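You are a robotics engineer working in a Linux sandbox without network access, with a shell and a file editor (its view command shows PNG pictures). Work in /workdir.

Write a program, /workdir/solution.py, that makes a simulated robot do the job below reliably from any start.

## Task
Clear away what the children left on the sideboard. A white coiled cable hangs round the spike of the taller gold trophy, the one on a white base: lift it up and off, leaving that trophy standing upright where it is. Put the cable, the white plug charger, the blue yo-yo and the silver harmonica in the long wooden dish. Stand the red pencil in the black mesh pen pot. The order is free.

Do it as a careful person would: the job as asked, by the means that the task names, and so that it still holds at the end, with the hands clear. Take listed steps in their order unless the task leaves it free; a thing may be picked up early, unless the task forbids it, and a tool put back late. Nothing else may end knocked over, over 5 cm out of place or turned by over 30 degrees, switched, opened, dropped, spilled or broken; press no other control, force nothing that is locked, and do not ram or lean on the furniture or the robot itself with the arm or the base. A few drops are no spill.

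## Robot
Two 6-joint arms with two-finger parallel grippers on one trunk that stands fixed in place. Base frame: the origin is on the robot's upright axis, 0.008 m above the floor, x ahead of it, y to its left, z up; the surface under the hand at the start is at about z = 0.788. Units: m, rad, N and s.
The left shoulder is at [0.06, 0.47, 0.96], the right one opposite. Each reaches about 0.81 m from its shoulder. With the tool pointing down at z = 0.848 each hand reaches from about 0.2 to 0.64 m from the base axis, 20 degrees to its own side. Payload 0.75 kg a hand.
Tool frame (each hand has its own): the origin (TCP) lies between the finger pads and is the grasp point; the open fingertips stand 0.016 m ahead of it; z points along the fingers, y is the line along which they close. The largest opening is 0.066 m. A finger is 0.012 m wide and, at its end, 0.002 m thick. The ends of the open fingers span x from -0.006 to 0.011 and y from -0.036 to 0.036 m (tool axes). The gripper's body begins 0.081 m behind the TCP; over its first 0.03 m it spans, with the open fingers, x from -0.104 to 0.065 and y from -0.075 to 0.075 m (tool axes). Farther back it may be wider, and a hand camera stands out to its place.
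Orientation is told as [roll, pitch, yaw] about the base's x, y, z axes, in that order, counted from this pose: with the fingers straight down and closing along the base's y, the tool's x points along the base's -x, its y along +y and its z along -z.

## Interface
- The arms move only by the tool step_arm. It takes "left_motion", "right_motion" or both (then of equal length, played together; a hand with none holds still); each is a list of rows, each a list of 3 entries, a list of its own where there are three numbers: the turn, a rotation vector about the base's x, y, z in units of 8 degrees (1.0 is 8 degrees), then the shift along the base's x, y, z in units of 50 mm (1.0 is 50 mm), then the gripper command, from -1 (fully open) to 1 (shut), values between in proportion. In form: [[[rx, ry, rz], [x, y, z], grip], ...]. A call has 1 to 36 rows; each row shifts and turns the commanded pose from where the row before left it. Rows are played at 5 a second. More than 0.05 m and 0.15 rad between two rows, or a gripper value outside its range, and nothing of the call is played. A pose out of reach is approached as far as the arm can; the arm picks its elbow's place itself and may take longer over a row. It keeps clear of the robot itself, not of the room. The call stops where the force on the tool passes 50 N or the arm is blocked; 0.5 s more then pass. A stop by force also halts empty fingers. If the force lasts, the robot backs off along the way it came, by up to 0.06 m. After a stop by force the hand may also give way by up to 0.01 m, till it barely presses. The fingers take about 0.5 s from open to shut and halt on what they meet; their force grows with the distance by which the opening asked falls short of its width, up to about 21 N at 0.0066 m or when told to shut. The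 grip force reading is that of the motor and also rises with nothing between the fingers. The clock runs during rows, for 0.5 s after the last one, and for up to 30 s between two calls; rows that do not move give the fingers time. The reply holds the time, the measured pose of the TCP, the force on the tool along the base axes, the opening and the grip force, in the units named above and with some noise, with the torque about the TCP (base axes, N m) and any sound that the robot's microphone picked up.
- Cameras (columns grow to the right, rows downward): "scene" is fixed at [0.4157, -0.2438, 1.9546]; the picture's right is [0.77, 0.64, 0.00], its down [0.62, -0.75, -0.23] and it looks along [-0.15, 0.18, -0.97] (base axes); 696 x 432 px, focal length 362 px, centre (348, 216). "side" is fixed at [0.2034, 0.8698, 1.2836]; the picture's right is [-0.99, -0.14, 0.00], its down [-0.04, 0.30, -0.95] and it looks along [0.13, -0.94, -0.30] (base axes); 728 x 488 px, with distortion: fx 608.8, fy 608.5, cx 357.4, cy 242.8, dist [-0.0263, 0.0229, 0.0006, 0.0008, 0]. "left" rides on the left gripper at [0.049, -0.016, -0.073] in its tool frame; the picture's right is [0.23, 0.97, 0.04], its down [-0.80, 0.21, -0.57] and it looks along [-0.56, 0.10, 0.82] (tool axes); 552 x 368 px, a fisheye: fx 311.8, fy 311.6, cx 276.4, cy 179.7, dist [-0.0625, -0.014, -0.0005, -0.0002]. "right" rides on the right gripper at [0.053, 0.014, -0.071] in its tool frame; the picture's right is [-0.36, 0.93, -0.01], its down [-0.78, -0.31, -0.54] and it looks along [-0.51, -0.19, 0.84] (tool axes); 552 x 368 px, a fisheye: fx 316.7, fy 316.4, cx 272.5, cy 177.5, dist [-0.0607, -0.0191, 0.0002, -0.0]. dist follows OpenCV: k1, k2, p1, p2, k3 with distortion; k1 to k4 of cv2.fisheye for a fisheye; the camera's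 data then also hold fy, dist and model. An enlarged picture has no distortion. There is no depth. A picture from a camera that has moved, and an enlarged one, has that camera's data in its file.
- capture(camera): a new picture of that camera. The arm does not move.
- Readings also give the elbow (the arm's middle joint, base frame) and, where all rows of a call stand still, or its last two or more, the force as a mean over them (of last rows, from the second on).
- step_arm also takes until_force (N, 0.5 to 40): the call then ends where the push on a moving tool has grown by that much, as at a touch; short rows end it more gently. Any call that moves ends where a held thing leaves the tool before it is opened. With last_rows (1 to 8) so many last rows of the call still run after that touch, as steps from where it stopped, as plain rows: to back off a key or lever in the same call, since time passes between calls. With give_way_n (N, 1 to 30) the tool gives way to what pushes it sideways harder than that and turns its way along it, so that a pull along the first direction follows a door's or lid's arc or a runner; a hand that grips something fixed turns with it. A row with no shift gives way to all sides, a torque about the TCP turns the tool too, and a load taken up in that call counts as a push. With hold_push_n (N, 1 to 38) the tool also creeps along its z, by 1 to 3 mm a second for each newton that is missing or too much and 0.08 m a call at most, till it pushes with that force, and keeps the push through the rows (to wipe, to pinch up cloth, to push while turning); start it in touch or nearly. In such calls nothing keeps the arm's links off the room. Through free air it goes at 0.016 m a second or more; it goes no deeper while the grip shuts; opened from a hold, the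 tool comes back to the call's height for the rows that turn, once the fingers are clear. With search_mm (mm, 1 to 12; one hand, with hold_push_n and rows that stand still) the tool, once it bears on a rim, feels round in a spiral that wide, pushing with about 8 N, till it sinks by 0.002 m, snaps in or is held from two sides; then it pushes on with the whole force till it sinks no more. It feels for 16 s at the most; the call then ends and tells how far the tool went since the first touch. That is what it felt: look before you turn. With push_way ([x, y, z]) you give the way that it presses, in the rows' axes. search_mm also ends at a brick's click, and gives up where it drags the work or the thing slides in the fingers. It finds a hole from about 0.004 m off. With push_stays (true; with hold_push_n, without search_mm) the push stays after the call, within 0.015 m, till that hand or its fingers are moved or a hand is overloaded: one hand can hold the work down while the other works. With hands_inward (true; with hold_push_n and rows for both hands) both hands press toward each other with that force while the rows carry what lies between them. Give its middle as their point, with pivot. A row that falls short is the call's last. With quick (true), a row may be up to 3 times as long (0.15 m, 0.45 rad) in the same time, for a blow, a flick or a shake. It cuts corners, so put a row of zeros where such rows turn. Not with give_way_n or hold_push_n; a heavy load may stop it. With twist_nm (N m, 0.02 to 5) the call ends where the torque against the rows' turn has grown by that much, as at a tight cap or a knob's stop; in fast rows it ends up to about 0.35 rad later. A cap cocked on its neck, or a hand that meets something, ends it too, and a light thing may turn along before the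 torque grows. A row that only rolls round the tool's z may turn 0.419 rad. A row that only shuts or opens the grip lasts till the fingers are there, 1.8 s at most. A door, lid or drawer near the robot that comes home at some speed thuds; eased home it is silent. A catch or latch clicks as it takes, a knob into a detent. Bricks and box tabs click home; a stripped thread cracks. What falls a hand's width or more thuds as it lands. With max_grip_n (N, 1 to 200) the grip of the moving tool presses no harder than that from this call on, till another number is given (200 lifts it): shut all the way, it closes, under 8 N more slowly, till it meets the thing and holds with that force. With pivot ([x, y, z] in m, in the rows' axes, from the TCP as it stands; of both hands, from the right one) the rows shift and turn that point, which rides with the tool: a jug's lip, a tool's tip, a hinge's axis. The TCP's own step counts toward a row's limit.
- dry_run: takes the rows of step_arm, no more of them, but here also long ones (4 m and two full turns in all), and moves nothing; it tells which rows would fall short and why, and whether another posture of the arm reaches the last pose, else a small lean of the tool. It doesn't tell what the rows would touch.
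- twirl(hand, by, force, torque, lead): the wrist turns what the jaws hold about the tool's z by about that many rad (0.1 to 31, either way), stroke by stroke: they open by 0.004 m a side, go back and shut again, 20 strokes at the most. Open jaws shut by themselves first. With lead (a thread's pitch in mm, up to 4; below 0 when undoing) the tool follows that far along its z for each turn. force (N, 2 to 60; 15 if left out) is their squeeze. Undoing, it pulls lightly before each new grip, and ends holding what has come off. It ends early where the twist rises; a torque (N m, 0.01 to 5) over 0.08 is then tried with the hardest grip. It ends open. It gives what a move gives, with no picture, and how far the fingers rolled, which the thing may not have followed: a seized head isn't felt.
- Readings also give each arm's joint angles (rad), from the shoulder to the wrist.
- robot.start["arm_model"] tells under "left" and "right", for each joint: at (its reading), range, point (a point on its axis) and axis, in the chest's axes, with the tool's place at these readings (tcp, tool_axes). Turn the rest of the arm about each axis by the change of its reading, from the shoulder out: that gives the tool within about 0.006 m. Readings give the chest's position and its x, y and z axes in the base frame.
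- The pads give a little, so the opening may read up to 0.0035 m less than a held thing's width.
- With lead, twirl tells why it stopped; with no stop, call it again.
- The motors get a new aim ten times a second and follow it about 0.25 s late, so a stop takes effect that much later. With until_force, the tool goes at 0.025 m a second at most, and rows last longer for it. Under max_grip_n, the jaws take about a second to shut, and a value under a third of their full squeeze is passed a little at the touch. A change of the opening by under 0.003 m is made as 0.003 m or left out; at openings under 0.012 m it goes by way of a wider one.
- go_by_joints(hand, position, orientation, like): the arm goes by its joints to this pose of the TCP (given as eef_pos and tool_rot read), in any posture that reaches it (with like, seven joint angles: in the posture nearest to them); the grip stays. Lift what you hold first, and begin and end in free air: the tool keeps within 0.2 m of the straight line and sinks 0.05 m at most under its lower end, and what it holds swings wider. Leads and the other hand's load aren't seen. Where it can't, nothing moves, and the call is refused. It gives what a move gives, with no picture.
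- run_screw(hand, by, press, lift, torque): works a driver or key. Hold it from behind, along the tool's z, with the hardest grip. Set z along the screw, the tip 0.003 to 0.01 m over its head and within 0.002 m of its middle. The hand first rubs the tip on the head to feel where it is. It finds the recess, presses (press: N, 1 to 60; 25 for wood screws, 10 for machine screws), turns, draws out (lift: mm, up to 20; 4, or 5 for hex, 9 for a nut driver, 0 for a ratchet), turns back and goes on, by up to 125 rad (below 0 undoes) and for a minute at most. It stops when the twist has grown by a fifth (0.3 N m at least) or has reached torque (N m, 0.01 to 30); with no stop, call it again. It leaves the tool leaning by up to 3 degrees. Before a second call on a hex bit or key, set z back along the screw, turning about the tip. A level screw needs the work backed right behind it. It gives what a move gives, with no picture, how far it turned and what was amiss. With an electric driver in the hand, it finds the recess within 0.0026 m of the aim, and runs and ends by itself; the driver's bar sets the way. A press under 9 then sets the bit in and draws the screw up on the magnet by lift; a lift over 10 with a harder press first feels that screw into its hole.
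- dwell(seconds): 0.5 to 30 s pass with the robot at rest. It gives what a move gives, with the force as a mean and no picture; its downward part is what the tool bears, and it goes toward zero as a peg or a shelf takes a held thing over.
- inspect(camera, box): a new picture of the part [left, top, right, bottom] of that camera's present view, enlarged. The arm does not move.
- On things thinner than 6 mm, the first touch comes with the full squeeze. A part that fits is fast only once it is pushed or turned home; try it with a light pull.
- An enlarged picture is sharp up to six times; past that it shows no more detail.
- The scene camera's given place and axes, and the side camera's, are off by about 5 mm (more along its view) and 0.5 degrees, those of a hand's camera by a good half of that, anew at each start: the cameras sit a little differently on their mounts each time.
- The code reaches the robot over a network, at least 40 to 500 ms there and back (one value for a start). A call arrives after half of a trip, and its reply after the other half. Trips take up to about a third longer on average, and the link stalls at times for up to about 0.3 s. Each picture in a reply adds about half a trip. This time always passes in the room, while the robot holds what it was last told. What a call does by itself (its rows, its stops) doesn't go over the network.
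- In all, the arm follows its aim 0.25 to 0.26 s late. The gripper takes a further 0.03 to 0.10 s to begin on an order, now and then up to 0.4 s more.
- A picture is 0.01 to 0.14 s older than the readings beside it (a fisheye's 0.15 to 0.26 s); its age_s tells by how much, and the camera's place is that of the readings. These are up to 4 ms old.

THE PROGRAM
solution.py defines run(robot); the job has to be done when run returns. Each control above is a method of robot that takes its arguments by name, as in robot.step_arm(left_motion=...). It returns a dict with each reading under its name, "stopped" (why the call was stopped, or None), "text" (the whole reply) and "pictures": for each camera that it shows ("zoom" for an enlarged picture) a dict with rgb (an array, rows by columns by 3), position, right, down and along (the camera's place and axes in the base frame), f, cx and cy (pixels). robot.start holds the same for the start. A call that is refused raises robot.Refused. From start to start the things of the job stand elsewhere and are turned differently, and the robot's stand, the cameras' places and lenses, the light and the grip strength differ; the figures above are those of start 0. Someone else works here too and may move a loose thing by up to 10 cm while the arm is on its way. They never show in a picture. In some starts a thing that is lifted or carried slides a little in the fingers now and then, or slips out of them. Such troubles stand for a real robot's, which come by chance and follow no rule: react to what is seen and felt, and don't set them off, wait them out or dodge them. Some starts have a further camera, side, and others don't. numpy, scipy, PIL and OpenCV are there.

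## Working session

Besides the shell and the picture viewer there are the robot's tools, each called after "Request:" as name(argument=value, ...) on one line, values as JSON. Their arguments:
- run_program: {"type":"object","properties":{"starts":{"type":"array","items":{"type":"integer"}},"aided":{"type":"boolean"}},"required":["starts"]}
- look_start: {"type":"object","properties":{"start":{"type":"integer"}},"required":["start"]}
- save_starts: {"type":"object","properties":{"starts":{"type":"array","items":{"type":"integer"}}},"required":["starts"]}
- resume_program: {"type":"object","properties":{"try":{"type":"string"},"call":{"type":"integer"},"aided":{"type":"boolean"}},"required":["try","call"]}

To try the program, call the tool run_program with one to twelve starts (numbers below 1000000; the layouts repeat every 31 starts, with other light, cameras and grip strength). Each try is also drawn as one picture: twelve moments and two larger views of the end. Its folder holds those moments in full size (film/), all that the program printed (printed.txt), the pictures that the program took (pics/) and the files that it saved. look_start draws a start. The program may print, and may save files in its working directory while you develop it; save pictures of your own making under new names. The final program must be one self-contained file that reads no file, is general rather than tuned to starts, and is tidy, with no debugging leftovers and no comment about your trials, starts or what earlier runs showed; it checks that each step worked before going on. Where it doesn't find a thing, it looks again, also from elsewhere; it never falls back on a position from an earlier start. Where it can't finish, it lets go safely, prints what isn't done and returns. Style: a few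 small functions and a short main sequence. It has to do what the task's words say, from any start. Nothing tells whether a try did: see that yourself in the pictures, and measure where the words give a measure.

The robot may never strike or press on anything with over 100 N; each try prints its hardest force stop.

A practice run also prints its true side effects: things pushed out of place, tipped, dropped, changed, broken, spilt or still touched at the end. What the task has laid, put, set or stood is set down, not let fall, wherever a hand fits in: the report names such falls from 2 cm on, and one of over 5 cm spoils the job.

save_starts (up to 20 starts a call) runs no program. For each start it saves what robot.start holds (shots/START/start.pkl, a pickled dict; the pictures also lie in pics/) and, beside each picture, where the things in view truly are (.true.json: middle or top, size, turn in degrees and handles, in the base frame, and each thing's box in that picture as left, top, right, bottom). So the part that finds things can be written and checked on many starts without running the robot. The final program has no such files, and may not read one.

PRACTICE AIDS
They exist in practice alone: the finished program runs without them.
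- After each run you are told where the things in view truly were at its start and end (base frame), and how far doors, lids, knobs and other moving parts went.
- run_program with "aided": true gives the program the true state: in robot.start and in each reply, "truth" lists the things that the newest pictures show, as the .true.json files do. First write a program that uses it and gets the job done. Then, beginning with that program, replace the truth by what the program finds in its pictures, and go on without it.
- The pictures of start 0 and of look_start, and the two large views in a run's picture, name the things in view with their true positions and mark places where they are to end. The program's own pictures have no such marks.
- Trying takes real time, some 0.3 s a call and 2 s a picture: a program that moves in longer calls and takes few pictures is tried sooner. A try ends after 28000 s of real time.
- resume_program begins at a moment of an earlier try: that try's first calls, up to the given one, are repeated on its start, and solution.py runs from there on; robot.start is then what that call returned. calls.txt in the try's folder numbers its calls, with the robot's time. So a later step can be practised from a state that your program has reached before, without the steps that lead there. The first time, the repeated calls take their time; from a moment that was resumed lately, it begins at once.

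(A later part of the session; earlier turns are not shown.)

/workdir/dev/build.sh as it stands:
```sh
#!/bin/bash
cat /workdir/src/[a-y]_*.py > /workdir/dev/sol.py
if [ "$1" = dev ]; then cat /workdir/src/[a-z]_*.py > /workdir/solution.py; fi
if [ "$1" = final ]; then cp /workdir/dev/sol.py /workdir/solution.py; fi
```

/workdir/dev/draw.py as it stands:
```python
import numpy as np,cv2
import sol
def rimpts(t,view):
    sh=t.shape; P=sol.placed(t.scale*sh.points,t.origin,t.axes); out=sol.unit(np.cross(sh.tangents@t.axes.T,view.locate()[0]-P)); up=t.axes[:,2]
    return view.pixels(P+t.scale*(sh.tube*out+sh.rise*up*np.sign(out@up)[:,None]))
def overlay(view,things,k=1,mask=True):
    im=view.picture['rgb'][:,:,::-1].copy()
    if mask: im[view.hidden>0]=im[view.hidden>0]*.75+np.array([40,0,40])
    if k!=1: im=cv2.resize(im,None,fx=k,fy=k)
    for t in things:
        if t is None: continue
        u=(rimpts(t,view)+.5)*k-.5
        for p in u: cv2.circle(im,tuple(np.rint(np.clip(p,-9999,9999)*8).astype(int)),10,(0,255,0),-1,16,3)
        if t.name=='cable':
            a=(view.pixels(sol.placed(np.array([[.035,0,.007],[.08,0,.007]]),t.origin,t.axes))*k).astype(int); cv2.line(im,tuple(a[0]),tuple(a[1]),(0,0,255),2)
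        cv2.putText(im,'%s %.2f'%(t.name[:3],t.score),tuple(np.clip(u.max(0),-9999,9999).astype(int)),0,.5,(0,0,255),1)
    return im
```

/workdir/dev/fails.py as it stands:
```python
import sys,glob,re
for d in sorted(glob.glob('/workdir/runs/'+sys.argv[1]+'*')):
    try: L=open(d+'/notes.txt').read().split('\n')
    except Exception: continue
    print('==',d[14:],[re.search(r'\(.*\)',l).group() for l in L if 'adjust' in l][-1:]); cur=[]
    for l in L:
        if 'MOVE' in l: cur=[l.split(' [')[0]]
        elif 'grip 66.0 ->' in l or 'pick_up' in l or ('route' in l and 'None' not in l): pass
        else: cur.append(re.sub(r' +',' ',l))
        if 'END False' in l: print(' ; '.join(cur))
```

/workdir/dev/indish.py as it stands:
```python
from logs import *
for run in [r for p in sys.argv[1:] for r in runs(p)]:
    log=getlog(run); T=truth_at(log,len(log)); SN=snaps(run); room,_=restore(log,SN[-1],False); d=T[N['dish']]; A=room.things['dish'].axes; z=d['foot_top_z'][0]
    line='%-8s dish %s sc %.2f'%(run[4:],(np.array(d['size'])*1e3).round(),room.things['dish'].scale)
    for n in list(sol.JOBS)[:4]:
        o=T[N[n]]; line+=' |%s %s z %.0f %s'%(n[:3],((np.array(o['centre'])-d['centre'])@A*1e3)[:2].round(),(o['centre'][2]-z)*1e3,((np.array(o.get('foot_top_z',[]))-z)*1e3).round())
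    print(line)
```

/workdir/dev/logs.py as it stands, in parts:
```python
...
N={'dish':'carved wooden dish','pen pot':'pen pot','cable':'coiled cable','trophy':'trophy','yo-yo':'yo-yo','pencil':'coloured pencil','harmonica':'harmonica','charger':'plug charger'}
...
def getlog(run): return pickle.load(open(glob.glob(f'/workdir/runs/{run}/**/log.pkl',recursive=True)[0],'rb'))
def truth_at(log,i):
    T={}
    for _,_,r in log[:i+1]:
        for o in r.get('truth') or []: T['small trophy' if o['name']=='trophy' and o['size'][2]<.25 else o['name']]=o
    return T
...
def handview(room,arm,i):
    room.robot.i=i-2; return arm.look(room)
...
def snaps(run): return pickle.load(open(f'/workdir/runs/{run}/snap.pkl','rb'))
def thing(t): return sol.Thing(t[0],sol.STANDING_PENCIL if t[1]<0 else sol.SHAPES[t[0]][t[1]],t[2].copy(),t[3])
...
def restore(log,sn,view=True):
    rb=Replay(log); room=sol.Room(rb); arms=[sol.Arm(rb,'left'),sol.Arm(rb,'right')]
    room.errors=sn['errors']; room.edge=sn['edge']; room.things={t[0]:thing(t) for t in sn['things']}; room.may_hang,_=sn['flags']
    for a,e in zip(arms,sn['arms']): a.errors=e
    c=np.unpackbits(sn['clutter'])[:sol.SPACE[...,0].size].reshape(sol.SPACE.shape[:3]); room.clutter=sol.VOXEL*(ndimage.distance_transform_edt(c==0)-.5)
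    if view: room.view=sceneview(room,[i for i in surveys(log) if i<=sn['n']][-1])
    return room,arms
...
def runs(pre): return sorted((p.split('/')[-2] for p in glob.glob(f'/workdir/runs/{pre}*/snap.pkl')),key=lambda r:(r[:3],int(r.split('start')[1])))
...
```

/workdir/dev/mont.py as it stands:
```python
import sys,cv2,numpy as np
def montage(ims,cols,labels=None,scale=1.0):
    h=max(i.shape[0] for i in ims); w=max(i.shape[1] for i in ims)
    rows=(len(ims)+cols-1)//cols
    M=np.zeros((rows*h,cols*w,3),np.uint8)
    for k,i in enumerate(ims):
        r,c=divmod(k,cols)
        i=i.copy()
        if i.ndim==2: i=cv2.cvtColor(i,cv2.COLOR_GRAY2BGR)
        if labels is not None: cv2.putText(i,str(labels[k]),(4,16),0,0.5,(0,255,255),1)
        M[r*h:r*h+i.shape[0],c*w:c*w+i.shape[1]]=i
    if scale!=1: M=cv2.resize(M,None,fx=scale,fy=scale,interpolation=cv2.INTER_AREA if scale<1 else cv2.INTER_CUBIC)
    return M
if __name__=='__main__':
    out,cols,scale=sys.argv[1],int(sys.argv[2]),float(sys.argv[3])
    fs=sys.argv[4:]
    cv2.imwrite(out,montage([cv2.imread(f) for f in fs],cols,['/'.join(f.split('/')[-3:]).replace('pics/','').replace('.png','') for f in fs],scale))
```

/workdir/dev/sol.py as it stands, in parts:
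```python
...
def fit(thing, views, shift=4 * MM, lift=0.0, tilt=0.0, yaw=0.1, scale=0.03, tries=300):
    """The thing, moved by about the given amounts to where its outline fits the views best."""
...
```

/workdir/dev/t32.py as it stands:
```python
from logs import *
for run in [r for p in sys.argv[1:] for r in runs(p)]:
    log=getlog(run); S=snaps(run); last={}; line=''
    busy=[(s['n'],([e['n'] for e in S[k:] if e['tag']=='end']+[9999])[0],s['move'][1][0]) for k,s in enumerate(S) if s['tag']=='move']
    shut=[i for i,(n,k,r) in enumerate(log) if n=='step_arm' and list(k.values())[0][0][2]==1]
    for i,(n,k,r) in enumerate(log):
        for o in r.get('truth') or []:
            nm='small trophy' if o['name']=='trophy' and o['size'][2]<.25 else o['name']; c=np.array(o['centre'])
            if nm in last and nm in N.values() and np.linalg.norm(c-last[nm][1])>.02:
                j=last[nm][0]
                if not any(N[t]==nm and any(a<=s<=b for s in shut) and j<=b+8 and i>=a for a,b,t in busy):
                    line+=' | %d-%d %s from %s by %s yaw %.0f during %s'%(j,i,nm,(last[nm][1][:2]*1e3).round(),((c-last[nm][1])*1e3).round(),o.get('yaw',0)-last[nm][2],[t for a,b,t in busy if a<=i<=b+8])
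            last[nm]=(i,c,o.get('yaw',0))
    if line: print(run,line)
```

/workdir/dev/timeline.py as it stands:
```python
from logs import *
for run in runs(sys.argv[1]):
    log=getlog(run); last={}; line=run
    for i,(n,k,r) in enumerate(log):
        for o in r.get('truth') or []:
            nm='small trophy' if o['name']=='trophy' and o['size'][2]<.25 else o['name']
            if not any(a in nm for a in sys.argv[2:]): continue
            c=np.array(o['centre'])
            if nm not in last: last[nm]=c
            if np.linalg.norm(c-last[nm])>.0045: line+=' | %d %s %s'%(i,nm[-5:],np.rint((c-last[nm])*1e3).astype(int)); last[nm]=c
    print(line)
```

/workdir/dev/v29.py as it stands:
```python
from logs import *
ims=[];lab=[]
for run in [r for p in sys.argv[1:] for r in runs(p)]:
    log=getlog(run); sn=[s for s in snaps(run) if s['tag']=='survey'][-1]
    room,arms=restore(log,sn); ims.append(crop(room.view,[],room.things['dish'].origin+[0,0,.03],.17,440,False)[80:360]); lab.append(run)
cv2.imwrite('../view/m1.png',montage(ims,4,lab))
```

```bash
cd /workdir/dev; python3 fails.py 017 | grep -v "^==" | cut -c1-500; python3 t32.py 017; python3 indish.py 017 | cut -d' ' -f1,5-; python3 timeline.py 017 troph dish | grep "|"; python3 v29.py 017
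```

```text
[182 394.8] MOVE right charger dish 3.8 ; [187 416.9] grip 50.5 -> 51.1 ; [191 421.0] slide True [ 0.4 -0.3 -0.3] [3.3 4.7 3.9] w 51.1 ; [192 422.2] grip 0.0 -> 35.5 ; [193 423.3] slide True [ 0.5 -0.1 0.6] [-15.2 -19.9 1.1] w 35.5 ; [194 424.9] slide True [ 0.2 0.3 -1.1] [ 0.7 0.5 -9.6] w 35.5 ; [195 428.1] STOP stopped in row 10 (right hand): the held thing left the tool; the commanded pose is now the measured one [] ; [195 428.1] set_down False cpu 0.1 ; [195 428.1] END False hover fix [-0.7 
[178 359.4] MOVE right charger dish 3.0 ; [182 376.3] MISSED charger ; [182 376.3] END False hover fix [0. 0. 0.] 0.87
[146 320.5] MOVE left charger table 11.4 ; [150 358.5] MISSED charger ; [150 358.5] END False hover fix [0. 0. 0.] 0.91
[156 390.0] MOVE right charger dish 4.4 ; [157 408.1] route ('right', None) cpu 1.4 ; [160 415.7] MISSED charger ; [160 415.7] END False hover fix [0. 0. 0.] 0.68
017_start3103  | 147-148 plug charger from [555. 105.] by [-21.  45.   0.] yaw 0 during ['yo-yo', 'charger']
start3103  49.] sc 1.05 |cab [ 2. -5.] z 16 [] |yo- [83.  1.] z 27 [10. 45.] |cha [-79.  -2.] z 21 [10. 33.] |har [19. -9.] z 34 [24. 44.]
start6200  44.] sc 0.93 |cab [-1. -0.] z 14 [] |yo- [72. -1.] z 26 [ 9. 43.] |cha [-75.  -4.] z 20 [ 9. 31.] |har [12.  2.] z 33 [22. 44.]
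start9306  46.] sc 0.97 |cab [-24.  -8.] z 14 [] |yo- [70.  2.] z 25 [ 8. 42.] |cha [-89.  -1.] z 25 [ 8. 43.] |har [-39.  -3.] z 32 [22. 43.]
start12409  47.] sc 0.98 |cab [ 1. -3.] z 14 [] |yo- [76.  2.] z 27 [ 8. 45.] |cha [-78.   5.] z 20 [ 8. 33.] |har [15. -5.] z 32 [22. 42.]
start15510  47.] sc 0.99 |cab [-6. -1.] z 16 [ 9. 23.] |yo- [77.  8.] z 26 [ 9. 43.] |cha [-95.   3.] z 31 [ 9. 54.] |har [13.  3.] z 33 [23. 43.]
start18611  51.] sc 1.06 |cab [-3.  0.] z 17 [10. 25.] |yo- [84.  3.] z 27 [10. 44.] |cha [-81.  -2.] z 21 [10. 32.] |har [26. -5.] z 35 [25. 46.]
start21717  48.] sc 1.02 |cab [-29.  -2.] z 15 [] |yo- [77. -4.] z 26 [ 9. 43.] |cha [-78.  -6.] z 40 [16. 64.] |har [-2. -6.] z 38 [ 9. 66.]
start24818  45.] sc 0.94 |cab [ 1. -2.] z 14 [] |yo- [71.  8.] z 26 [ 9. 43.] |cha [-59. -14.] z 20 [ 9. 32.] |har [13. -0.] z 32 [22. 42.]
start27921  46.] sc 0.96 |cab [-0. -5.] z 14 [] |yo- [73.  2.] z 28 [ 9. 48.] |cha [-80.  -3.] z 22 [ 9. 35.] |har [12. -1.] z 33 [22. 45.]
start31024  49.] sc 1.04 |cab [-9. -3.] z 16 [ 9. 23.] |yo- [82.  2.] z 28 [ 9. 47.] |cha [-92.   6.] z 27 [ 8. 46.] |har [-20.  -8.] z 39 [20. 58.]
start34127  46.] sc 0.95 |cab [-11.  -3.] z 15 [ 9. 22.] |yo- [72. -1.] z 26 [ 9. 43.] |cha [-93.  -8.] z 32 [ 8. 55.] |har [-25.  -1.] z 32 [22. 43.]
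start37228  46.] sc 0.98 |cab [-2. -5.] z 14 [] |yo- [75. -3.] z 27 [ 8. 45.] |cha [-87.   5.] z 26 [ 8. 44.] |har [14. -5.] z 33 [22. 44.]
017_start3103 | 202  dish [ 3 -6  0]
017_start9306 | 148  dish [ 2 11  0]
017_start15510 | 146  dish [1 7 0]
017_start21717 | 201  dish [ 0 -9  0]
017_start24818 | 209  dish [7 1 0]
017_start27921 | 203  dish [ -3 -10   0]
```

View /workdir/view/m1.png

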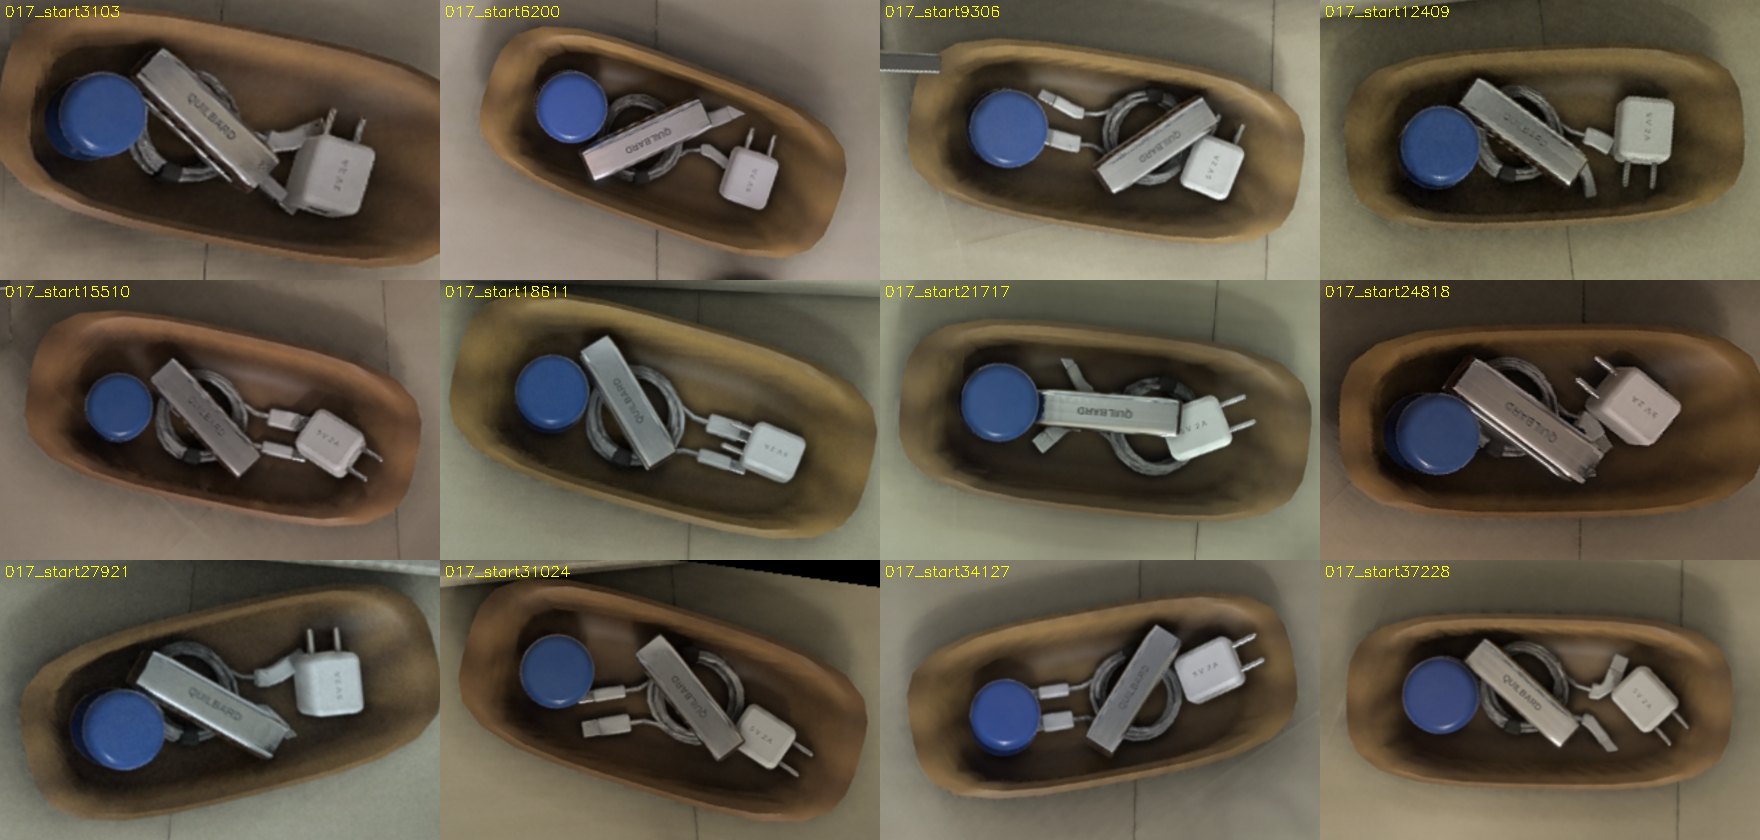

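```bash
cd /workdir/dev; cat > v31.py <<'E'
from logs import *
import re
ims=[]
for run in [r for p in sys.argv[1:] for r in runs(p)]:
    for l in open(f'/workdir/runs/{run}/notes.txt'):
        if 'MISSED' in l:
            n=int(l.split()[0][1:]); log=getlog(run); sn=[s for s in snaps(run) if s['tag']=='move' and s['n']<n][-1]
            room,arms=restore(log,sn,False); t=thing(sn['move'][1]); arm=arms[sn['move'][0]=='right']; v=handview(room,arm,n)
            f=sol.fit(t,[v],scale=.005); a,b=(np.array(truth_at(log,i)[N[t.name]]['centre']) for i in(sn['n'],n+8))
            print(run,t.name,'true move',(b-a)*1e3,'fit %.2f'%f.score,(f.origin-t.origin)*1e3); ims.append(overlay(v,[t],1,False))
cv2.imwrite('../view/m1.png',np.hstack(ims[:3]))
E
python3 v31.py 017
```

```text
017_start3103 charger true move [-27.  58.   0.] fit 0.11 [ 6.2 10.6  0. ]
017_start31024 charger true move [52. 79.  0.] fit 0.06 [-7.2  3.6  0. ]
017_start37228 charger true move [0. 0. 0.] fit 0.42 [ -5.9 -18.    0. ]
```

View /workdir/view/m1.png

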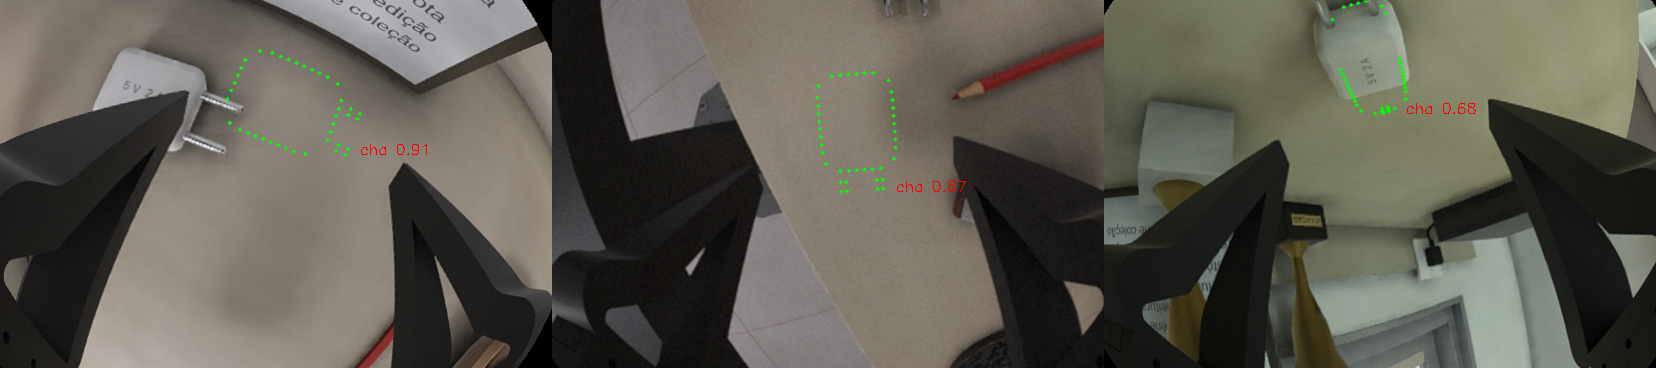

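```bash
cd /workdir/dev; grep "SURVEY\|MOVE\|END" ../runs/017_start37228/notes.txt | sed 's/|dish.*|char/char/' | cut -c1-150
```

```text
[9 13.0] SURVEY  char 0.64 20 6
[55 122.0] SURVEY  char 0.62 6 17
[64 179.5] MOVE left cable table 14.0 [-0.88, -0.06, -1.05, 0.3, -0.09, -0.1, -0.03, -0.1, -0.0, -0.0, -0.26, -0.3, -0.17, 0.03, 0.22, -2.26]
[92 265.3] END True hover fix [0. 0. 0.] 0.62
[99 272.5] SURVEY  char 0.71 5 15
[99 272.5] MOVE right cable dish 1.3 [-0.81, -0.03, -0.37, -0.03, 0.05, 0.02, 0.02, 0.08, -0.0, 0.0, 0.12, -0.12, -0.11, 0.09, -0.07, -1.88]
[122 327.5] END True hover fix [ 0.3 -0.6  0. ] 0.68
[128 333.2] SURVEY  char 0.68 4 13
[128 333.2] MOVE right yo-yo dish 2.1 [-1.14, -0.02, -0.35, 0.05, -0.21, -0.08, 0.01, 0.1, -0.0, -0.0, 0.73, -0.01, -0.87, 0.06, -0.04, -0.17]
[150 382.2] END True hover fix [-1.4  0.6  0. ] 0.97
[156 390.0] SURVEY  char 0.68 4 13
[156 390.0] MOVE right charger dish 4.4 [0.0, -0.15, 0.62, 0.06, 0.54, 0.06, -0.04, -0.11, -0.01, 0.0, -0.81, 0.18, -0.02, -0.11, 0.13, 0.32]
[160 415.7] END False hover fix [0. 0. 0.] 0.68
[166 421.8] SURVEY  char 0.78 -1 4
[166 421.8] MOVE right charger dish 5.2 [3.23, 0.03, 0.64, -0.06, 0.1, -0.03, -0.07, 0.08, -0.01, -0.0, -0.82, -0.01, -0.06, -0.25, 0.12, -2.36]
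[189 480.7] END True hover fix [-0.  -4.6  0. ] 0.79
[195 485.4] SURVEY  char* 0.95 3 0
[195 485.4] MOVE right harmonica dish 4.0 [-4.08, -0.08, -0.28, 0.01, 0.06, 0.0, -0.04, -0.17, -0.0, -0.0, 0.14, -0.16, 0.4, 0.11, -0.02, 0.81]
[217 538.0] END True hover fix [-0.9  0.2  0. ] 0.84
[224 548.2] SURVEY  char* 0.96 3 0
[224 548.2] MOVE right pencil pen pot 3.1 [2.52, 0.81, 0.53, 0.05, 0.02, -0.01, -0.01, 0.33, -0.02, 0.02, -0.65, 0.91, -0.61, 0.03, 0.01, -1.24]
[248 600.4] END True hover fix [ 1.2 -0.1  0. ] 0.90
[254 604.3] SURVEY  char* 0.96 3 0
```

```bash
cd /workdir; dev/build.sh final; wc -l solution.py; awk 'length>120' solution.py; grep -n -i "truth\|pickle\|open(\|print(\|debug\|trial\|todo\|imwrite\|sleep" solution.py; python3 - <<'E'
import ast,re
src=open('/workdir/solution.py').read(); t=ast.parse(src)
names=[n.name for n in ast.walk(t) if isinstance(n,(ast.FunctionDef,ast.ClassDef))]+[x.id for n in t.body if isinstance(n,ast.Assign) for tg in n.targets for x in ast.walk(tg) if isinstance(x,ast.Name)]
print('unused',[n for n in names if len(re.findall(r'\b'+n+r'\b',src))<2])
print(sorted(((n.end_lineno-n.lineno+1,n.name) for n in ast.walk(t) if isinstance(n,ast.FunctionDef)))[-6:])
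E
ls runs/017_start6200; cp solution.py dev/final_v1.py
```

```text
1399 solution.py
1399:            print(f"Not done: the {name} is not in the {goal}.")
unused []
[(22, 'hold_on'), (22, 'likely_poses'), (23, 'calibrate'), (24, 'adjust'), (26, 'viewpoints'), (38, 'route')]
calls.txt
film
film.png
log.pkl
notes.txt
pics
printed.txt
snap.pkl
solution.py
```

Request:
run_program(starts=[40301,43402,46504,49605,52707,55808,58912,62013,65114,68215,71316,74419])

```text
start 40301: the program ran to its end; ended at 599 s after 285 calls; force stops 0; side effects: none; picture: runs/018_start40301/film.png
truly, at the start (base frame, m): coiled cable middle [0.397, 0.429, 0.989], turned -160.0 degrees; carved wooden dish middle [0.588, -0.131, 0.811], turned -115.0 degrees; plug charger middle [0.388, 0.242, 0.8], turned 102.0 degrees; yo-yo middle [0.463, 0.227, 0.804], turned -126.0 degrees; harmonica middle [0.289, -0.003, 0.797], turned -114.0 degrees; coloured pencil middle [0.443, 0.069, 0.791], turned -86.0 degrees; pen pot middle [0.344, -0.24, 0.836], turned 29.0 degrees; trophy middle [0.434, 0.444, 0.945], turned -154.0 degrees; television middle [0.484, -0.782, 1.04], turned -86.0 degrees
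truly, at the end (base frame, m): coiled cable middle [0.585, -0.138, 0.803], turned 84.0 degrees; carved wooden dish middle [0.59, -0.125, 0.811], turned -115.0 degrees; plug charger middle [0.563, -0.201, 0.815], turned 66.0 degrees; yo-yo middle [0.615, -0.057, 0.813], turned 157.0 degrees; harmonica middle [0.578, -0.156, 0.823], turned -164.0 degrees; coloured pencil middle [0.342, -0.244, 0.866], turned 173.0 degrees; pen pot middle [0.344, -0.24, 0.836], turned 29.0 degrees; trophy middle [0.435, 0.444, 0.945], turned -154.0 degrees
truly, parts that move: disc player power button slides from 0 (shut) to 3 (open) mm: -0 at the start, -0 to -0 on the way, -0 at the end; disc player play button slides from 0 (shut) to 3 (open) mm: -0 at the start, -0 to -0 on the way, -0 at the end; disc player eject button slides from 0 (shut) to 3 (open) mm: -0 at the start, -0 to -0 on the way, -0 at the end; sideboard second sliding door slides from 0 (shut) to 580 (open) mm: 0 at the start, 0 to 0 on the way, 0 at the end

start 43402: the program ran to its end; ended at 552 s after 259 calls; force stops 0; side effects: none; picture: runs/018_start43402/film.png
truly, at the start (base frame, m): coiled cable middle [0.496, 0.22, 1.004], turned 146.0 degrees; carved wooden dish middle [0.527, -0.2, 0.809], turned -91.0 degrees; plug charger middle [0.38, -0.008, 0.798], turned -102.0 degrees; yo-yo middle [0.295, 0.016, 0.805], turned -114.0 degrees; harmonica middle [0.376, -0.154, 0.796], turned -32.0 degrees; coloured pencil middle [0.414, -0.074, 0.789], turned -92.0 degrees; pen pot middle [0.359, -0.282, 0.835], turned -3.0 degrees; trophy middle [0.506, 0.218, 0.948], turned 144.0 degrees; disc player power button middle [0.386, 0.486, 0.816], slid to -0.0 (shut 0.0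, open 0.003); disc player play button middle [0.387, 0.52, 0.816], slid to -0.0 (shut 0.0, open 0.003); disc player eject button middle [0.391, 0.607, 0.816], slid to -0.0 (shut 0.0, open 0.003); disc player middle [0.504, 0.631, 0.814], turned -92.0 degrees
truly, at the end (base frame, m): coiled cable middle [0.527, -0.201, 0.801], turned -102.0 degrees; carved wooden dish middle [0.529, -0.197, 0.809], turned -92.0 degrees; plug charger middle [0.53, -0.265, 0.812], turned 127.0 degrees; yo-yo middle [0.532, -0.122, 0.814], turned -145.0 degrees; harmonica middle [0.531, -0.185, 0.818], turned 48.0 degrees; coloured pencil middle [0.361, -0.272, 0.853], turned 155.0 degrees; pen pot middle [0.359, -0.282, 0.835], turned -3.0 degrees; trophy middle [0.506, 0.218, 0.949], turned 143.0 degrees
truly, parts that move: disc player power button slides from 0 (shut) to 3 (open) mm: -0 at the start, -0 to -0 on the way, -0 at the end; disc player play button slides from 0 (shut) to 3 (open) mm: -0 at the start, -0 to -0 on the way, -0 at the end; disc player eject button slides from 0 (shut) to 3 (open) mm: -0 at the start, -0 to -0 on the way, -0 at the end; sliding window catch slides from 0 (shut) to 20 (open) mm: 20 at the start, 20 to 20 on the way, 20 at the end; sideboard second sliding door slides from 0 (shut) to 580 (open) mm: 0 at the start, 0 to 0 on the way, 0 at the end

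start 46504: the program ran to its end; ended at 454 s after 242 calls; force stops 0; side effects: none; picture: runs/018_start46504/film.png
truly, at the start (base frame, m): coiled cable middle [0.561, 0.337, 1.025]; carved wooden dish middle [0.558, -0.243, 0.822], turned -63.0 degrees; plug charger middle [0.521, 0.012, 0.809], turned 18.0 degrees; yo-yo middle [0.368, 0.13, 0.817], turned 135.0 degrees; harmonica middle [0.302, -0.163, 0.808], turned -8.0 degrees; coloured pencil middle [0.436, -0.039, 0.801], turned -96.0 degrees; pen pot middle [0.299, -0.261, 0.847], turned -177.0 degrees; trophy middle [0.551, 0.338, 0.968], turned -4.0 degrees; disc player eject button middle [0.454, 0.643, 0.828], slid to -0.0 (shut 0.0, open 0.003); disc player play button middle [0.445, 0.556, 0.828], slid to -0.0 (shut 0.0, open 0.003); disc player power button middle [0.442, 0.521, 0.828], slid to -0.0 (shut 0.0, open 0.003); disc tray middle [0.538, 0.733, 0.822], slid to 0.0 (shut 0.0, open 0.148); disc player middle [0.569, 0.659, 0.826], turned -96.0 degrees
truly, at the end (base frame, m): coiled cable middle [0.574, -0.27, 0.813]; carved wooden dish middle [0.562, -0.251, 0.822], turned -62.0 degrees; plug charger middle [0.604, -0.325, 0.831], turned -33.0 degrees; yo-yo middle [0.522, -0.179, 0.826], turned 75.0 degrees; harmonica middle [0.581, -0.274, 0.844], turned 118.0 degrees; coloured pencil middle [0.305, -0.254, 0.865], turned -170.0 degrees; pen pot middle [0.299, -0.261, 0.847], turned -177.0 degrees; trophy middle [0.551, 0.338, 0.968], turned -4.0 degrees
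truly, parts that move: disc player eject button slides from 0 (shut) to 3 (open) mm: -0 at the start, -0 to -0 on the way, -0 at the end; disc player play button slides from 0 (shut) to 3 (open) mm: -0 at the start, -0 to -0 on the way, -0 at the end; disc player power button slides from 0 (shut) to 3 (open) mm: -0 at the start, -0 to -0 on the way, -0 at the end; disc tray slides from 0 (shut) to 148 (open) mm: 0 at the start, 0 to 0 on the way, 0 at the end; sliding window catch slides from 0 (shut) to 20 (open) mm: 20 at the start, 20 to 20 on the way, 20 at the end; sideboard second sliding door slides from 0 (shut) to 580 (open) mm: 0 at the start, 0 to 0 on the way, 0 at the end

start 49605: the program ran to its end; ended at 567 s after 258 calls; force stops 0; side effects: none; picture: runs/018_start49605/film.png
truly, at the start (base frame, m): coiled cable middle [0.453, 0.389, 1.01], turned -2.0 degrees; carved wooden dish middle [0.64, -0.181, 0.815], turned -104.0 degrees; plug charger middle [0.378, 0.136, 0.803], turned 20.0 degrees; yo-yo middle [0.359, 0.065, 0.81], turned -95.0 degrees; harmonica middle [0.41, -0.04, 0.802], turned 51.0 degrees; coloured pencil middle [0.496, 0.079, 0.794], turned -91.0 degrees; pen pot middle [0.418, -0.183, 0.84], turned -8.0 degrees; trophy middle [0.438, 0.39, 0.954], turned -3.0 degrees; television middle [0.471, -0.773, 1.043], turned -91.0 degrees; disc player power button middle [0.45, 0.637, 0.821], slid to -0.0 (shut 0.0, open 0.003); disc player play button middle [0.451, 0.672, 0.821], slid to -0.0 (shut 0.0, open 0.003)
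truly, at the end (base frame, m): coiled cable middle [0.637, -0.185, 0.807], turned -94.0 degrees; carved wooden dish middle [0.64, -0.182, 0.815], turned -104.0 degrees; plug charger middle [0.624, -0.268, 0.815], turned -14.0 degrees; yo-yo middle [0.66, -0.101, 0.823], turned -149.0 degrees; harmonica middle [0.64, -0.16, 0.825], turned 24.0 degrees; coloured pencil middle [0.424, -0.192, 0.859], turned 2.0 degrees; pen pot middle [0.418, -0.183, 0.84], turned -8.0 degrees; trophy middle [0.439, 0.39, 0.954], turned -3.0 degrees
truly, parts that move: disc player power button slides from 0 (shut) to 3 (open) mm: -0 at the start, -0 to -0 on the way, -0 at the end; disc player play button slides from 0 (shut) to 3 (open) mm: -0 at the start, -0 to -0 on the way, -0 at the end; disc player eject button slides from 0 (shut) to 3 (open) mm: -0 at the start, -0 to -0 on the way, -0 at the end; sliding window catch slides from 0 (shut) to 20 (open) mm: 20 at the start, 20 to 20 on the way, 20 at the end

start 52707: the program ran to its end; ended at 564 s after 276 calls; force stops 0; side effects: none; picture: runs/018_start52707/film.png
truly, at the start (base frame, m): coiled cable middle [0.551, 0.321, 1.02]; carved wooden dish middle [0.498, -0.182, 0.814], turned 97.0 degrees; plug charger middle [0.508, 0.184, 0.802], turned -69.0 degrees; yo-yo middle [0.373, 0.236, 0.809], turned 150.0 degrees; harmonica middle [0.342, -0.127, 0.801], turned 31.0 degrees; coloured pencil middle [0.444, 0.038, 0.794], turned -90.0 degrees; pen pot middle [0.345, -0.225, 0.839], turned -62.0 degrees; trophy middle [0.561, 0.317, 0.962], turned 157.0 degrees; disc player play button middle [0.388, 0.631, 0.82], slid to -0.0 (shut 0.0, open 0.003); disc player eject button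 middle [0.388, 0.718, 0.82], slid to -0.0 (shut 0.0, open 0.003); disc player power button middle [0.388, 0.596, 0.82], slid to -0.0 (shut 0.0, open 0.003); disc player middle [0.5, 0.746, 0.818], turned -90.0 degrees; disc tray middle [0.462, 0.816, 0.815], slid to 0.0 (shut 0.0, open 0.148)
truly, at the end (base frame, m): coiled cable middle [0.503, -0.207, 0.805]; carved wooden dish middle [0.496, -0.185, 0.814], turned 99.0 degrees; plug charger middle [0.507, -0.264, 0.823], turned 159.0 degrees; yo-yo middle [0.487, -0.109, 0.819], turned 117.0 degrees; harmonica middle [0.5, -0.206, 0.833], turned -83.0 degrees; coloured pencil middle [0.352, -0.217, 0.858], turned 140.0 degrees; pen pot middle [0.345, -0.225, 0.839], turned -62.0 degrees; trophy middle [0.561, 0.317, 0.962], turned 157.0 degrees
truly, parts that move: disc player play button slides from 0 (shut) to 3 (open) mm: -0 at the start, -0 to -0 on the way, -0 at the end; disc player eject button slides from 0 (shut) to 3 (open) mm: -0 at the start, -0 to -0 on the way, -0 at the end; disc player power button slides from 0 (shut) to 3 (open) mm: -0 at the start, -0 to -0 on the way, -0 at the end; disc tray slides from 0 (shut) to 148 (open) mm: 0 at the start, 0 to 0 on the way, 0 at the end; sliding window catch slides from 0 (shut) to 20 (open) mm: 20 at the start, 20 to 20 on the way, 20 at the end; louvred window shutter slides from 0 (shut) to 560 (open) mm: 0 at the start, 0 to 0 on the way, 0 at the end

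start 55808: the program ran to its end; ended at 499 s after 244 calls; force stops 0; side effects: none; picture: runs/018_start55808/film.png
truly, at the start (base frame, m): coiled cable middle [0.4, 0.162, 1.033]; carved wooden dish middle [0.55, -0.109, 0.824], turned -91.0 degrees; plug charger middle [0.499, 0.083, 0.811], turned -33.0 degrees; yo-yo middle [0.287, 0.092, 0.817], turned 138.0 degrees; harmonica middle [0.323, -0.146, 0.811], turned 112.0 degrees; coloured pencil middle [0.424, -0.012, 0.803], turned -90.0 degrees; pen pot middle [0.306, -0.299, 0.849], turned 13.0 degrees; trophy middle [0.391, 0.161, 0.975], turned -6.0 degrees; framed certificate middle [0.652, 0.149, 0.93], turned -90.0 degrees
truly, at the end (base frame, m): coiled cable middle [0.548, -0.105, 0.815]; carved wooden dish middle [0.549, -0.109, 0.824], turned -91.0 degrees; plug charger middle [0.551, -0.193, 0.82], turned -1.0 degrees; yo-yo middle [0.554, -0.028, 0.826], turned 104.0 degrees; harmonica middle [0.549, -0.086, 0.834], turned -150.0 degrees; coloured pencil middle [0.301, -0.324, 0.877], turned 176.0 degrees; pen pot middle [0.306, -0.299, 0.849], turned 13.0 degrees; trophy middle [0.391, 0.161, 0.975], turned -6.0 degrees
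truly, parts that move: disc player power button slides from 0 (shut) to 3 (open) mm: -0 at the start, -0 to -0 on the way, -0 at the end; sliding window catch slides from 0 (shut) to 20 (open) mm: 20 at the start, 20 to 20 on the way, 20 at the end

start 58912: the program ran to its end; ended at 486 s after 244 calls; force stops 0; side effects: none; picture: runs/018_start58912/film.png
truly, at the start (base frame, m): coiled cable middle [0.435, 0.187, 1.015]; carved wooden dish middle [0.497, -0.168, 0.82], turned -107.0 degrees; plug charger middle [0.36, -0.004, 0.809], turned 159.0 degrees; yo-yo middle [0.262, 0.182, 0.815], turned -1.0 degrees; harmonica middle [0.306, -0.153, 0.806], turned 57.0 degrees; coloured pencil middle [0.404, -0.056, 0.8], turned -90.0 degrees; pen pot middle [0.283, -0.356, 0.845], turned -160.0 degrees; trophy middle [0.444, 0.186, 0.96], turned 157.0 degrees; framed certificate middle [0.631, 0.106, 0.921], turned -90.0 degrees
truly, at the end (base frame, m): coiled cable middle [0.502, -0.154, 0.811]; carved wooden dish middle [0.496, -0.163, 0.82], turned -107.0 degrees; plug charger middle [0.473, -0.244, 0.821], turned -110.0 degrees; yo-yo middle [0.521, -0.082, 0.83], turned -44.0 degrees; harmonica middle [0.504, -0.137, 0.829], turned -60.0 degrees; coloured pencil middle [0.28, -0.367, 0.864], turned 3.0 degrees; pen pot middle [0.283, -0.356, 0.845], turned -161.0 degrees; trophy middle [0.444, 0.186, 0.96], turned 157.0 degrees; disc player power button middle [0.353, 0.502, 0.826], slid to -0.0 (shut 0.0, open 0.003)
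truly, parts that move: disc player power button slides from 0 (shut) to 3 (open) mm: -0 at the start, -0 to -0 on the way, -0 at the end; disc player play button slides from 0 (shut) to 3 (open) mm: -0 at the start, -0 to -0 on the way, -0 at the end; louvred window shutter slides from 0 (shut) to 560 (open) mm: 0 at the start, 0 to 0 on the way, 0 at the end; disc tray slides from 0 (shut) to 148 (open) mm: 0 at the start, 0 to 0 on the way, 0 at the end

start 62013: the program ran to its end; ended at 449 s after 244 calls; force stops 0; side effects: none; picture: runs/018_start62013/film.png
truly, at the start (base frame, m): coiled cable middle [0.428, 0.18, 1.014]; carved wooden dish middle [0.607, -0.288, 0.821], turned -112.0 degrees; plug charger middle [0.578, -0.009, 0.81], turned -168.0 degrees; yo-yo middle [0.334, 0.187, 0.815], turned -16.0 degrees; harmonica middle [0.348, -0.123, 0.807], turned 30.0 degrees; coloured pencil middle [0.452, -0.064, 0.8], turned -94.0 degrees; pen pot middle [0.337, -0.374, 0.846], turned 114.0 degrees; trophy middle [0.425, 0.189, 0.96], turned -78.0 degrees; disc player eject button middle [0.452, 0.618, 0.827], slid to -0.0 (shut 0.0, open 0.003); disc player play button middle [0.445, 0.531, 0.827], slid to -0.0 (shut 0.0, open 0.003); disc player power button middle [0.442, 0.496, 0.827], slid to -0.0 (shut 0.0, open 0.003); disc tray middle [0.533, 0.71, 0.821], slid to 0.0 (shut 0.0, open 0.148); disc player middle [0.565, 0.637, 0.825], turned -94.0 degrees
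truly, at the end (base frame, m): coiled cable middle [0.603, -0.3, 0.812]; carved wooden dish middle [0.606, -0.28, 0.821], turned -112.0 degrees; plug charger middle [0.567, -0.361, 0.824], turned 160.0 degrees; yo-yo middle [0.639, -0.209, 0.824], turned -57.0 degrees; harmonica middle [0.594, -0.304, 0.834], turned 113.0 degrees; coloured pencil middle [0.333, -0.383, 0.865], turned -20.0 degrees; pen pot middle [0.337, -0.374, 0.846], turned 114.0 degrees; trophy middle [0.425, 0.189, 0.96], turned -78.0 degrees
truly, parts that move: disc player eject button slides from 0 (shut) to 3 (open) mm: -0 at the start, -0 to -0 on the way, -0 at the end; disc player play button slides from 0 (shut) to 3 (open) mm: -0 at the start, -0 to -0 on the way, -0 at the end; disc player power button slides from 0 (shut) to 3 (open) mm: -0 at the start, -0 to -0 on the way, -0 at the end; disc tray slides from 0 (shut) to 148 (open) mm: 0 at the start, 0 to 0 on the way, 0 at the end; sliding window catch slides from 0 (shut) to 20 (open) mm: 20 at the start, 20 to 20 on the way, 20 at the end

start 65114: the program ran to its end; ended at 502 s after 265 calls; force stops 0; side effects: none; picture: runs/018_start65114/film.png
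truly, at the start (base frame, m): coiled cable middle [0.597, 0.381, 1.003], turned 148.0 degrees; carved wooden dish middle [0.661, -0.223, 0.829], turned 96.0 degrees; plug charger middle [0.533, 0.058, 0.816], turned 80.0 degrees; yo-yo middle [0.425, 0.217, 0.82], turned 0.0 degrees; harmonica middle [0.531, -0.234, 0.814], turned 98.0 degrees; coloured pencil middle [0.514, -0.037, 0.807], turned -95.0 degrees; pen pot middle [0.441, -0.4, 0.853], turned 18.0 degrees; trophy middle [0.631, 0.36, 0.962], turned 152.0 degrees; disc player power button middle [0.506, 0.524, 0.834], slid to -0.0 (shut 0.0, open 0.003); disc player play button middle [0.509, 0.559, 0.834], slid to -0.0 (shut 0.0, open 0.003); disc player eject button middle [0.516, 0.645, 0.834], slid to -0.0 (shut 0.0, open 0.003)
truly, at the end (base frame, m): coiled cable middle [0.664, -0.24, 0.821], turned 96.0 degrees; carved wooden dish middle [0.661, -0.228, 0.829], turned 96.0 degrees; plug charger middle [0.673, -0.32, 0.825], turned -9.0 degrees; yo-yo middle [0.655, -0.143, 0.83], turned -141.0 degrees; harmonica middle [0.669, -0.261, 0.839], turned 36.0 degrees; coloured pencil middle [0.45, -0.405, 0.871], turned -6.0 degrees; pen pot middle [0.441, -0.4, 0.853], turned 18.0 degrees; trophy middle [0.633, 0.358, 0.962], turned 154.0 degrees
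truly, parts that move: disc player power button slides from 0 (shut) to 3 (open) mm: -0 at the start, -0 to -0 on the way, -0 at the end; disc player play button slides from 0 (shut) to 3 (open) mm: -0 at the start, -0 to -0 on the way, -0 at the end; disc player eject button slides from 0 (shut) to 3 (open) mm: -0 at the start, -0 to -0 on the way, -0 at the end; sliding window catch slides from 0 (shut) to 20 (open) mm: 20 at the start, 20 to 20 on the way, 20 at the end

start 68215: the program ran to its end; ended at 705 s after 317 calls; force stops 0; side effects: none; picture: runs/018_start68215/film.png
truly, at the start (base frame, m): coiled cable middle [0.57, 0.379, 1.015], turned 107.0 degrees; carved wooden dish middle [0.63, -0.127, 0.825], turned 91.0 degrees; plug charger middle [0.452, 0.148, 0.815], turned 176.0 degrees; yo-yo middle [0.37, 0.25, 0.82], turned -137.0 degrees; harmonica middle [0.438, -0.245, 0.814], turned 9.0 degrees; coloured pencil middle [0.454, -0.006, 0.806], turned -86.0 degrees; pen pot middle [0.444, -0.358, 0.852], turned -30.0 degrees; trophy middle [0.571, 0.356, 0.961], turned 104.0 degrees; disc player power button middle [0.365, 0.547, 0.833], slid to -0.0 (shut 0.0, open 0.003); disc player play button middle [0.363, 0.582, 0.833], slid to -0.0 (shut 0.0, open 0.003); disc player eject button middle [0.357, 0.669, 0.833], slid to -0.0 (shut 0.0, open 0.003); disc player middle [0.467, 0.704, 0.831], turned -86.0 degrees
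truly, at the end (base frame, m): coiled cable middle [0.634, -0.084, 0.818], turned 89.0 degrees; carved wooden dish middle [0.63, -0.127, 0.825], turned 91.0 degrees; plug charger middle [0.628, -0.198, 0.823], turned -138.0 degrees; yo-yo middle [0.614, -0.146, 0.837], turned 67.0 degrees; harmonica middle [0.656, -0.103, 0.835], turned 95.0 degrees; coloured pencil middle [0.449, -0.367, 0.871], turned 38.0 degrees; pen pot middle [0.444, -0.358, 0.852], turned -30.0 degrees; trophy middle [0.571, 0.357, 0.961], turned 104.0 degrees
truly, parts that move: disc player power button slides from 0 (shut) to 3 (open) mm: -0 at the start, -0 to -0 on the way, -0 at the end; disc player play button slides from 0 (shut) to 3 (open) mm: -0 at the start, -0 to -0 on the way, -0 at the end; disc player eject button slides from 0 (shut) to 3 (open) mm: -0 at the start, -0 to -0 on the way, -0 at the end; sliding window catch slides from 0 (shut) to 20 (open) mm: 20 at the start, 20 to 20 on the way, 20 at the end; louvred window shutter slides from 0 (shut) to 560 (open) mm: 0 at the start, 0 to 0 on the way, 0 at the end; sideboard second sliding door slides from 0 (shut) to 580 (open) mm: 0 at the start, 0 to 0 on the way, 0 at the end

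start 71316: the program ran to its end; ended at 502 s after 242 calls; force stops 0; side effects: none; picture: runs/018_start71316/film.png
truly, at the start (base frame, m): coiled cable middle [0.439, 0.204, 1.013], turned -86.0 degrees; carved wooden dish middle [0.597, -0.226, 0.823], turned -74.0 degrees; plug charger middle [0.372, 0.035, 0.814], turned 169.0 degrees; yo-yo middle [0.353, 0.137, 0.82], turned 113.0 degrees; harmonica middle [0.334, -0.064, 0.811], turned 114.0 degrees; coloured pencil middle [0.477, -0.012, 0.804], turned -85.0 degrees; pen pot middle [0.402, -0.214, 0.85], turned -49.0 degrees; trophy middle [0.435, 0.242, 0.964], turned -79.0 degrees; disc player power button middle [0.379, 0.54, 0.831], slid to -0.0 (shut 0.0, open 0.003); disc player play button middle [0.377, 0.575, 0.831], slid to -0.0 (shut 0.0, open 0.003); disc player eject button middle [0.37, 0.662, 0.831], slid to -0.0 (shut 0.0, open 0.003); disc player middle [0.479, 0.699, 0.829], turned -85.0 degrees
truly, at the end (base frame, m): coiled cable middle [0.594, -0.237, 0.816], turned 106.0 degrees; carved wooden dish middle [0.597, -0.228, 0.823], turned -74.0 degrees; plug charger middle [0.615, -0.297, 0.827], turned 122.0 degrees; yo-yo middle [0.573, -0.161, 0.828], turned 142.0 degrees; harmonica middle [0.598, -0.255, 0.841], turned 117.0 degrees; coloured pencil middle [0.405, -0.196, 0.873], turned -177.0 degrees; pen pot middle [0.402, -0.214, 0.85], turned -49.0 degrees; trophy middle [0.436, 0.242, 0.964], turned -78.0 degrees
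truly, parts that move: disc player power button slides from 0 (shut) to 3 (open) mm: -0 at the start, -0 to -0 on the way, -0 at the end; disc player play button slides from 0 (shut) to 3 (open) mm: -0 at the start, -0 to -0 on the way, -0 at the end; disc player eject button slides from 0 (shut) to 3 (open) mm: -0 at the start, -0 to -0 on the way, -0 at the end; sliding window catch slides from 0 (shut) to 20 (open) mm: 20 at the start, 20 to 20 on the way, 20 at the end; sideboard second sliding door slides from 0 (shut) to 580 (open) mm: 0 at the start, 0 to 0 on the way, 0 at the end

start 74419: the program ran to its end; ended at 558 s after 295 calls; force stops 0; side effects: none; picture: runs/018_start74419/film.png
truly, at the start (base frame, m): coiled cable middle [0.392, 0.275, 1.018], turned -138.0 degrees; carved wooden dish middle [0.587, -0.016, 0.826], turned -69.0 degrees; plug charger middle [0.433, 0.127, 0.816], turned -110.0 degrees; yo-yo middle [0.34, 0.177, 0.823], turned -115.0 degrees; harmonica middle [0.379, -0.035, 0.814], turned -169.0 degrees; coloured pencil middle [0.449, 0.071, 0.807], turned -85.0 degrees; pen pot middle [0.394, -0.248, 0.853], turned -39.0 degrees; trophy middle [0.409, 0.29, 0.963], turned -139.0 degrees; disc player power button middle [0.352, 0.623, 0.834], slid to -0.0 (shut 0.0, open 0.003); disc player play button middle [0.349, 0.658, 0.834], slid to -0.0 (shut 0.0, open 0.003); television middle [0.502, -0.779, 1.056], turned -85.0 degrees; framed certificate middle [0.606, 0.291, 0.929], turned -76.0 degrees; disc player eject button middle [0.342, 0.745, 0.834], slid to -0.0 (shut 0.0, open 0.003); trophy middle [0.647, 0.386, 0.899], turned -85.0 degrees
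truly, at the end (base frame, m): coiled cable middle [0.592, -0.019, 0.819], turned -68.0 degrees; carved wooden dish middle [0.587, -0.016, 0.826], turned -69.0 degrees; plug charger middle [0.609, -0.09, 0.824], turned -165.0 degrees; yo-yo middle [0.558, 0.052, 0.831], turned 163.0 degrees; harmonica middle [0.578, -0.003, 0.835], turned -115.0 degrees; coloured pencil middle [0.403, -0.243, 0.883], turned 36.0 degrees; pen pot middle [0.394, -0.248, 0.853], turned -39.0 degrees; trophy middle [0.408, 0.289, 0.963], turned -139.0 degrees
truly, parts that move: disc player power button slides from 0 (shut) to 3 (open) mm: -0 at the start, -0 to -0 on the way, -0 at the end; disc player play button slides from 0 (shut) to 3 (open) mm: -0 at the start, -0 to -0 on the way, -0 at the end; disc player eject button slides from 0 (shut) to 3 (open) mm: -0 at the start, -0 to -0 on the way, -0 at the end; sliding window catch slides from 0 (shut) to 20 (open) mm: 20 at the start, 20 to 20 on the way, 20 at the end; sideboard second sliding door slides from 0 (shut) to 580 (open) mm: 0 at the start, 0 to 0 on the way, 0 at the end
```

```bash
cd /workdir/runs; cat 018_*/printed.txt | head; ls 018_start68215/film 018_start68215/pics | head -30 | tr '\n' ' '; ls 018_start68215/pics | tail -8; sed -n '100,104p' 018_start68215/calls.txt | cut -c1-250; grep -l "left the tool" 018_*/calls.txt; grep -h -i "stopp" 018_*/calls.txt | cut -c1-200 | head
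```

```text
018_start68215/film: 00_0s.png 01_36s.png 02_73s.png 03_135s.png 04_188s.png 05_254s.png 06_314s.png 07_408s.png 08_524s.png 09_622s.png 10_687s.png 11_705s.png  018_start68215/pics: 000_left.json 000_left.png 000_right.json 000_right.png 000_scene.json 000_scene.png 000_side.json 000_side.png 007_scene.json 007_scene.png 008_zoom.json 008_zoom.png 009_zoom.json 009_zoom.png 010_zoom.json 350_zoom.json
350_zoom.png
351_zoom.json
351_zoom.png
352_zoom.json
352_zoom.png
353_zoom.json
353_zoom.png
100 253.7 s capture
101 255.1 s dwell
102 255.3 s capture
103 257.5 s step_arm
104 258.6 s step_arm
```

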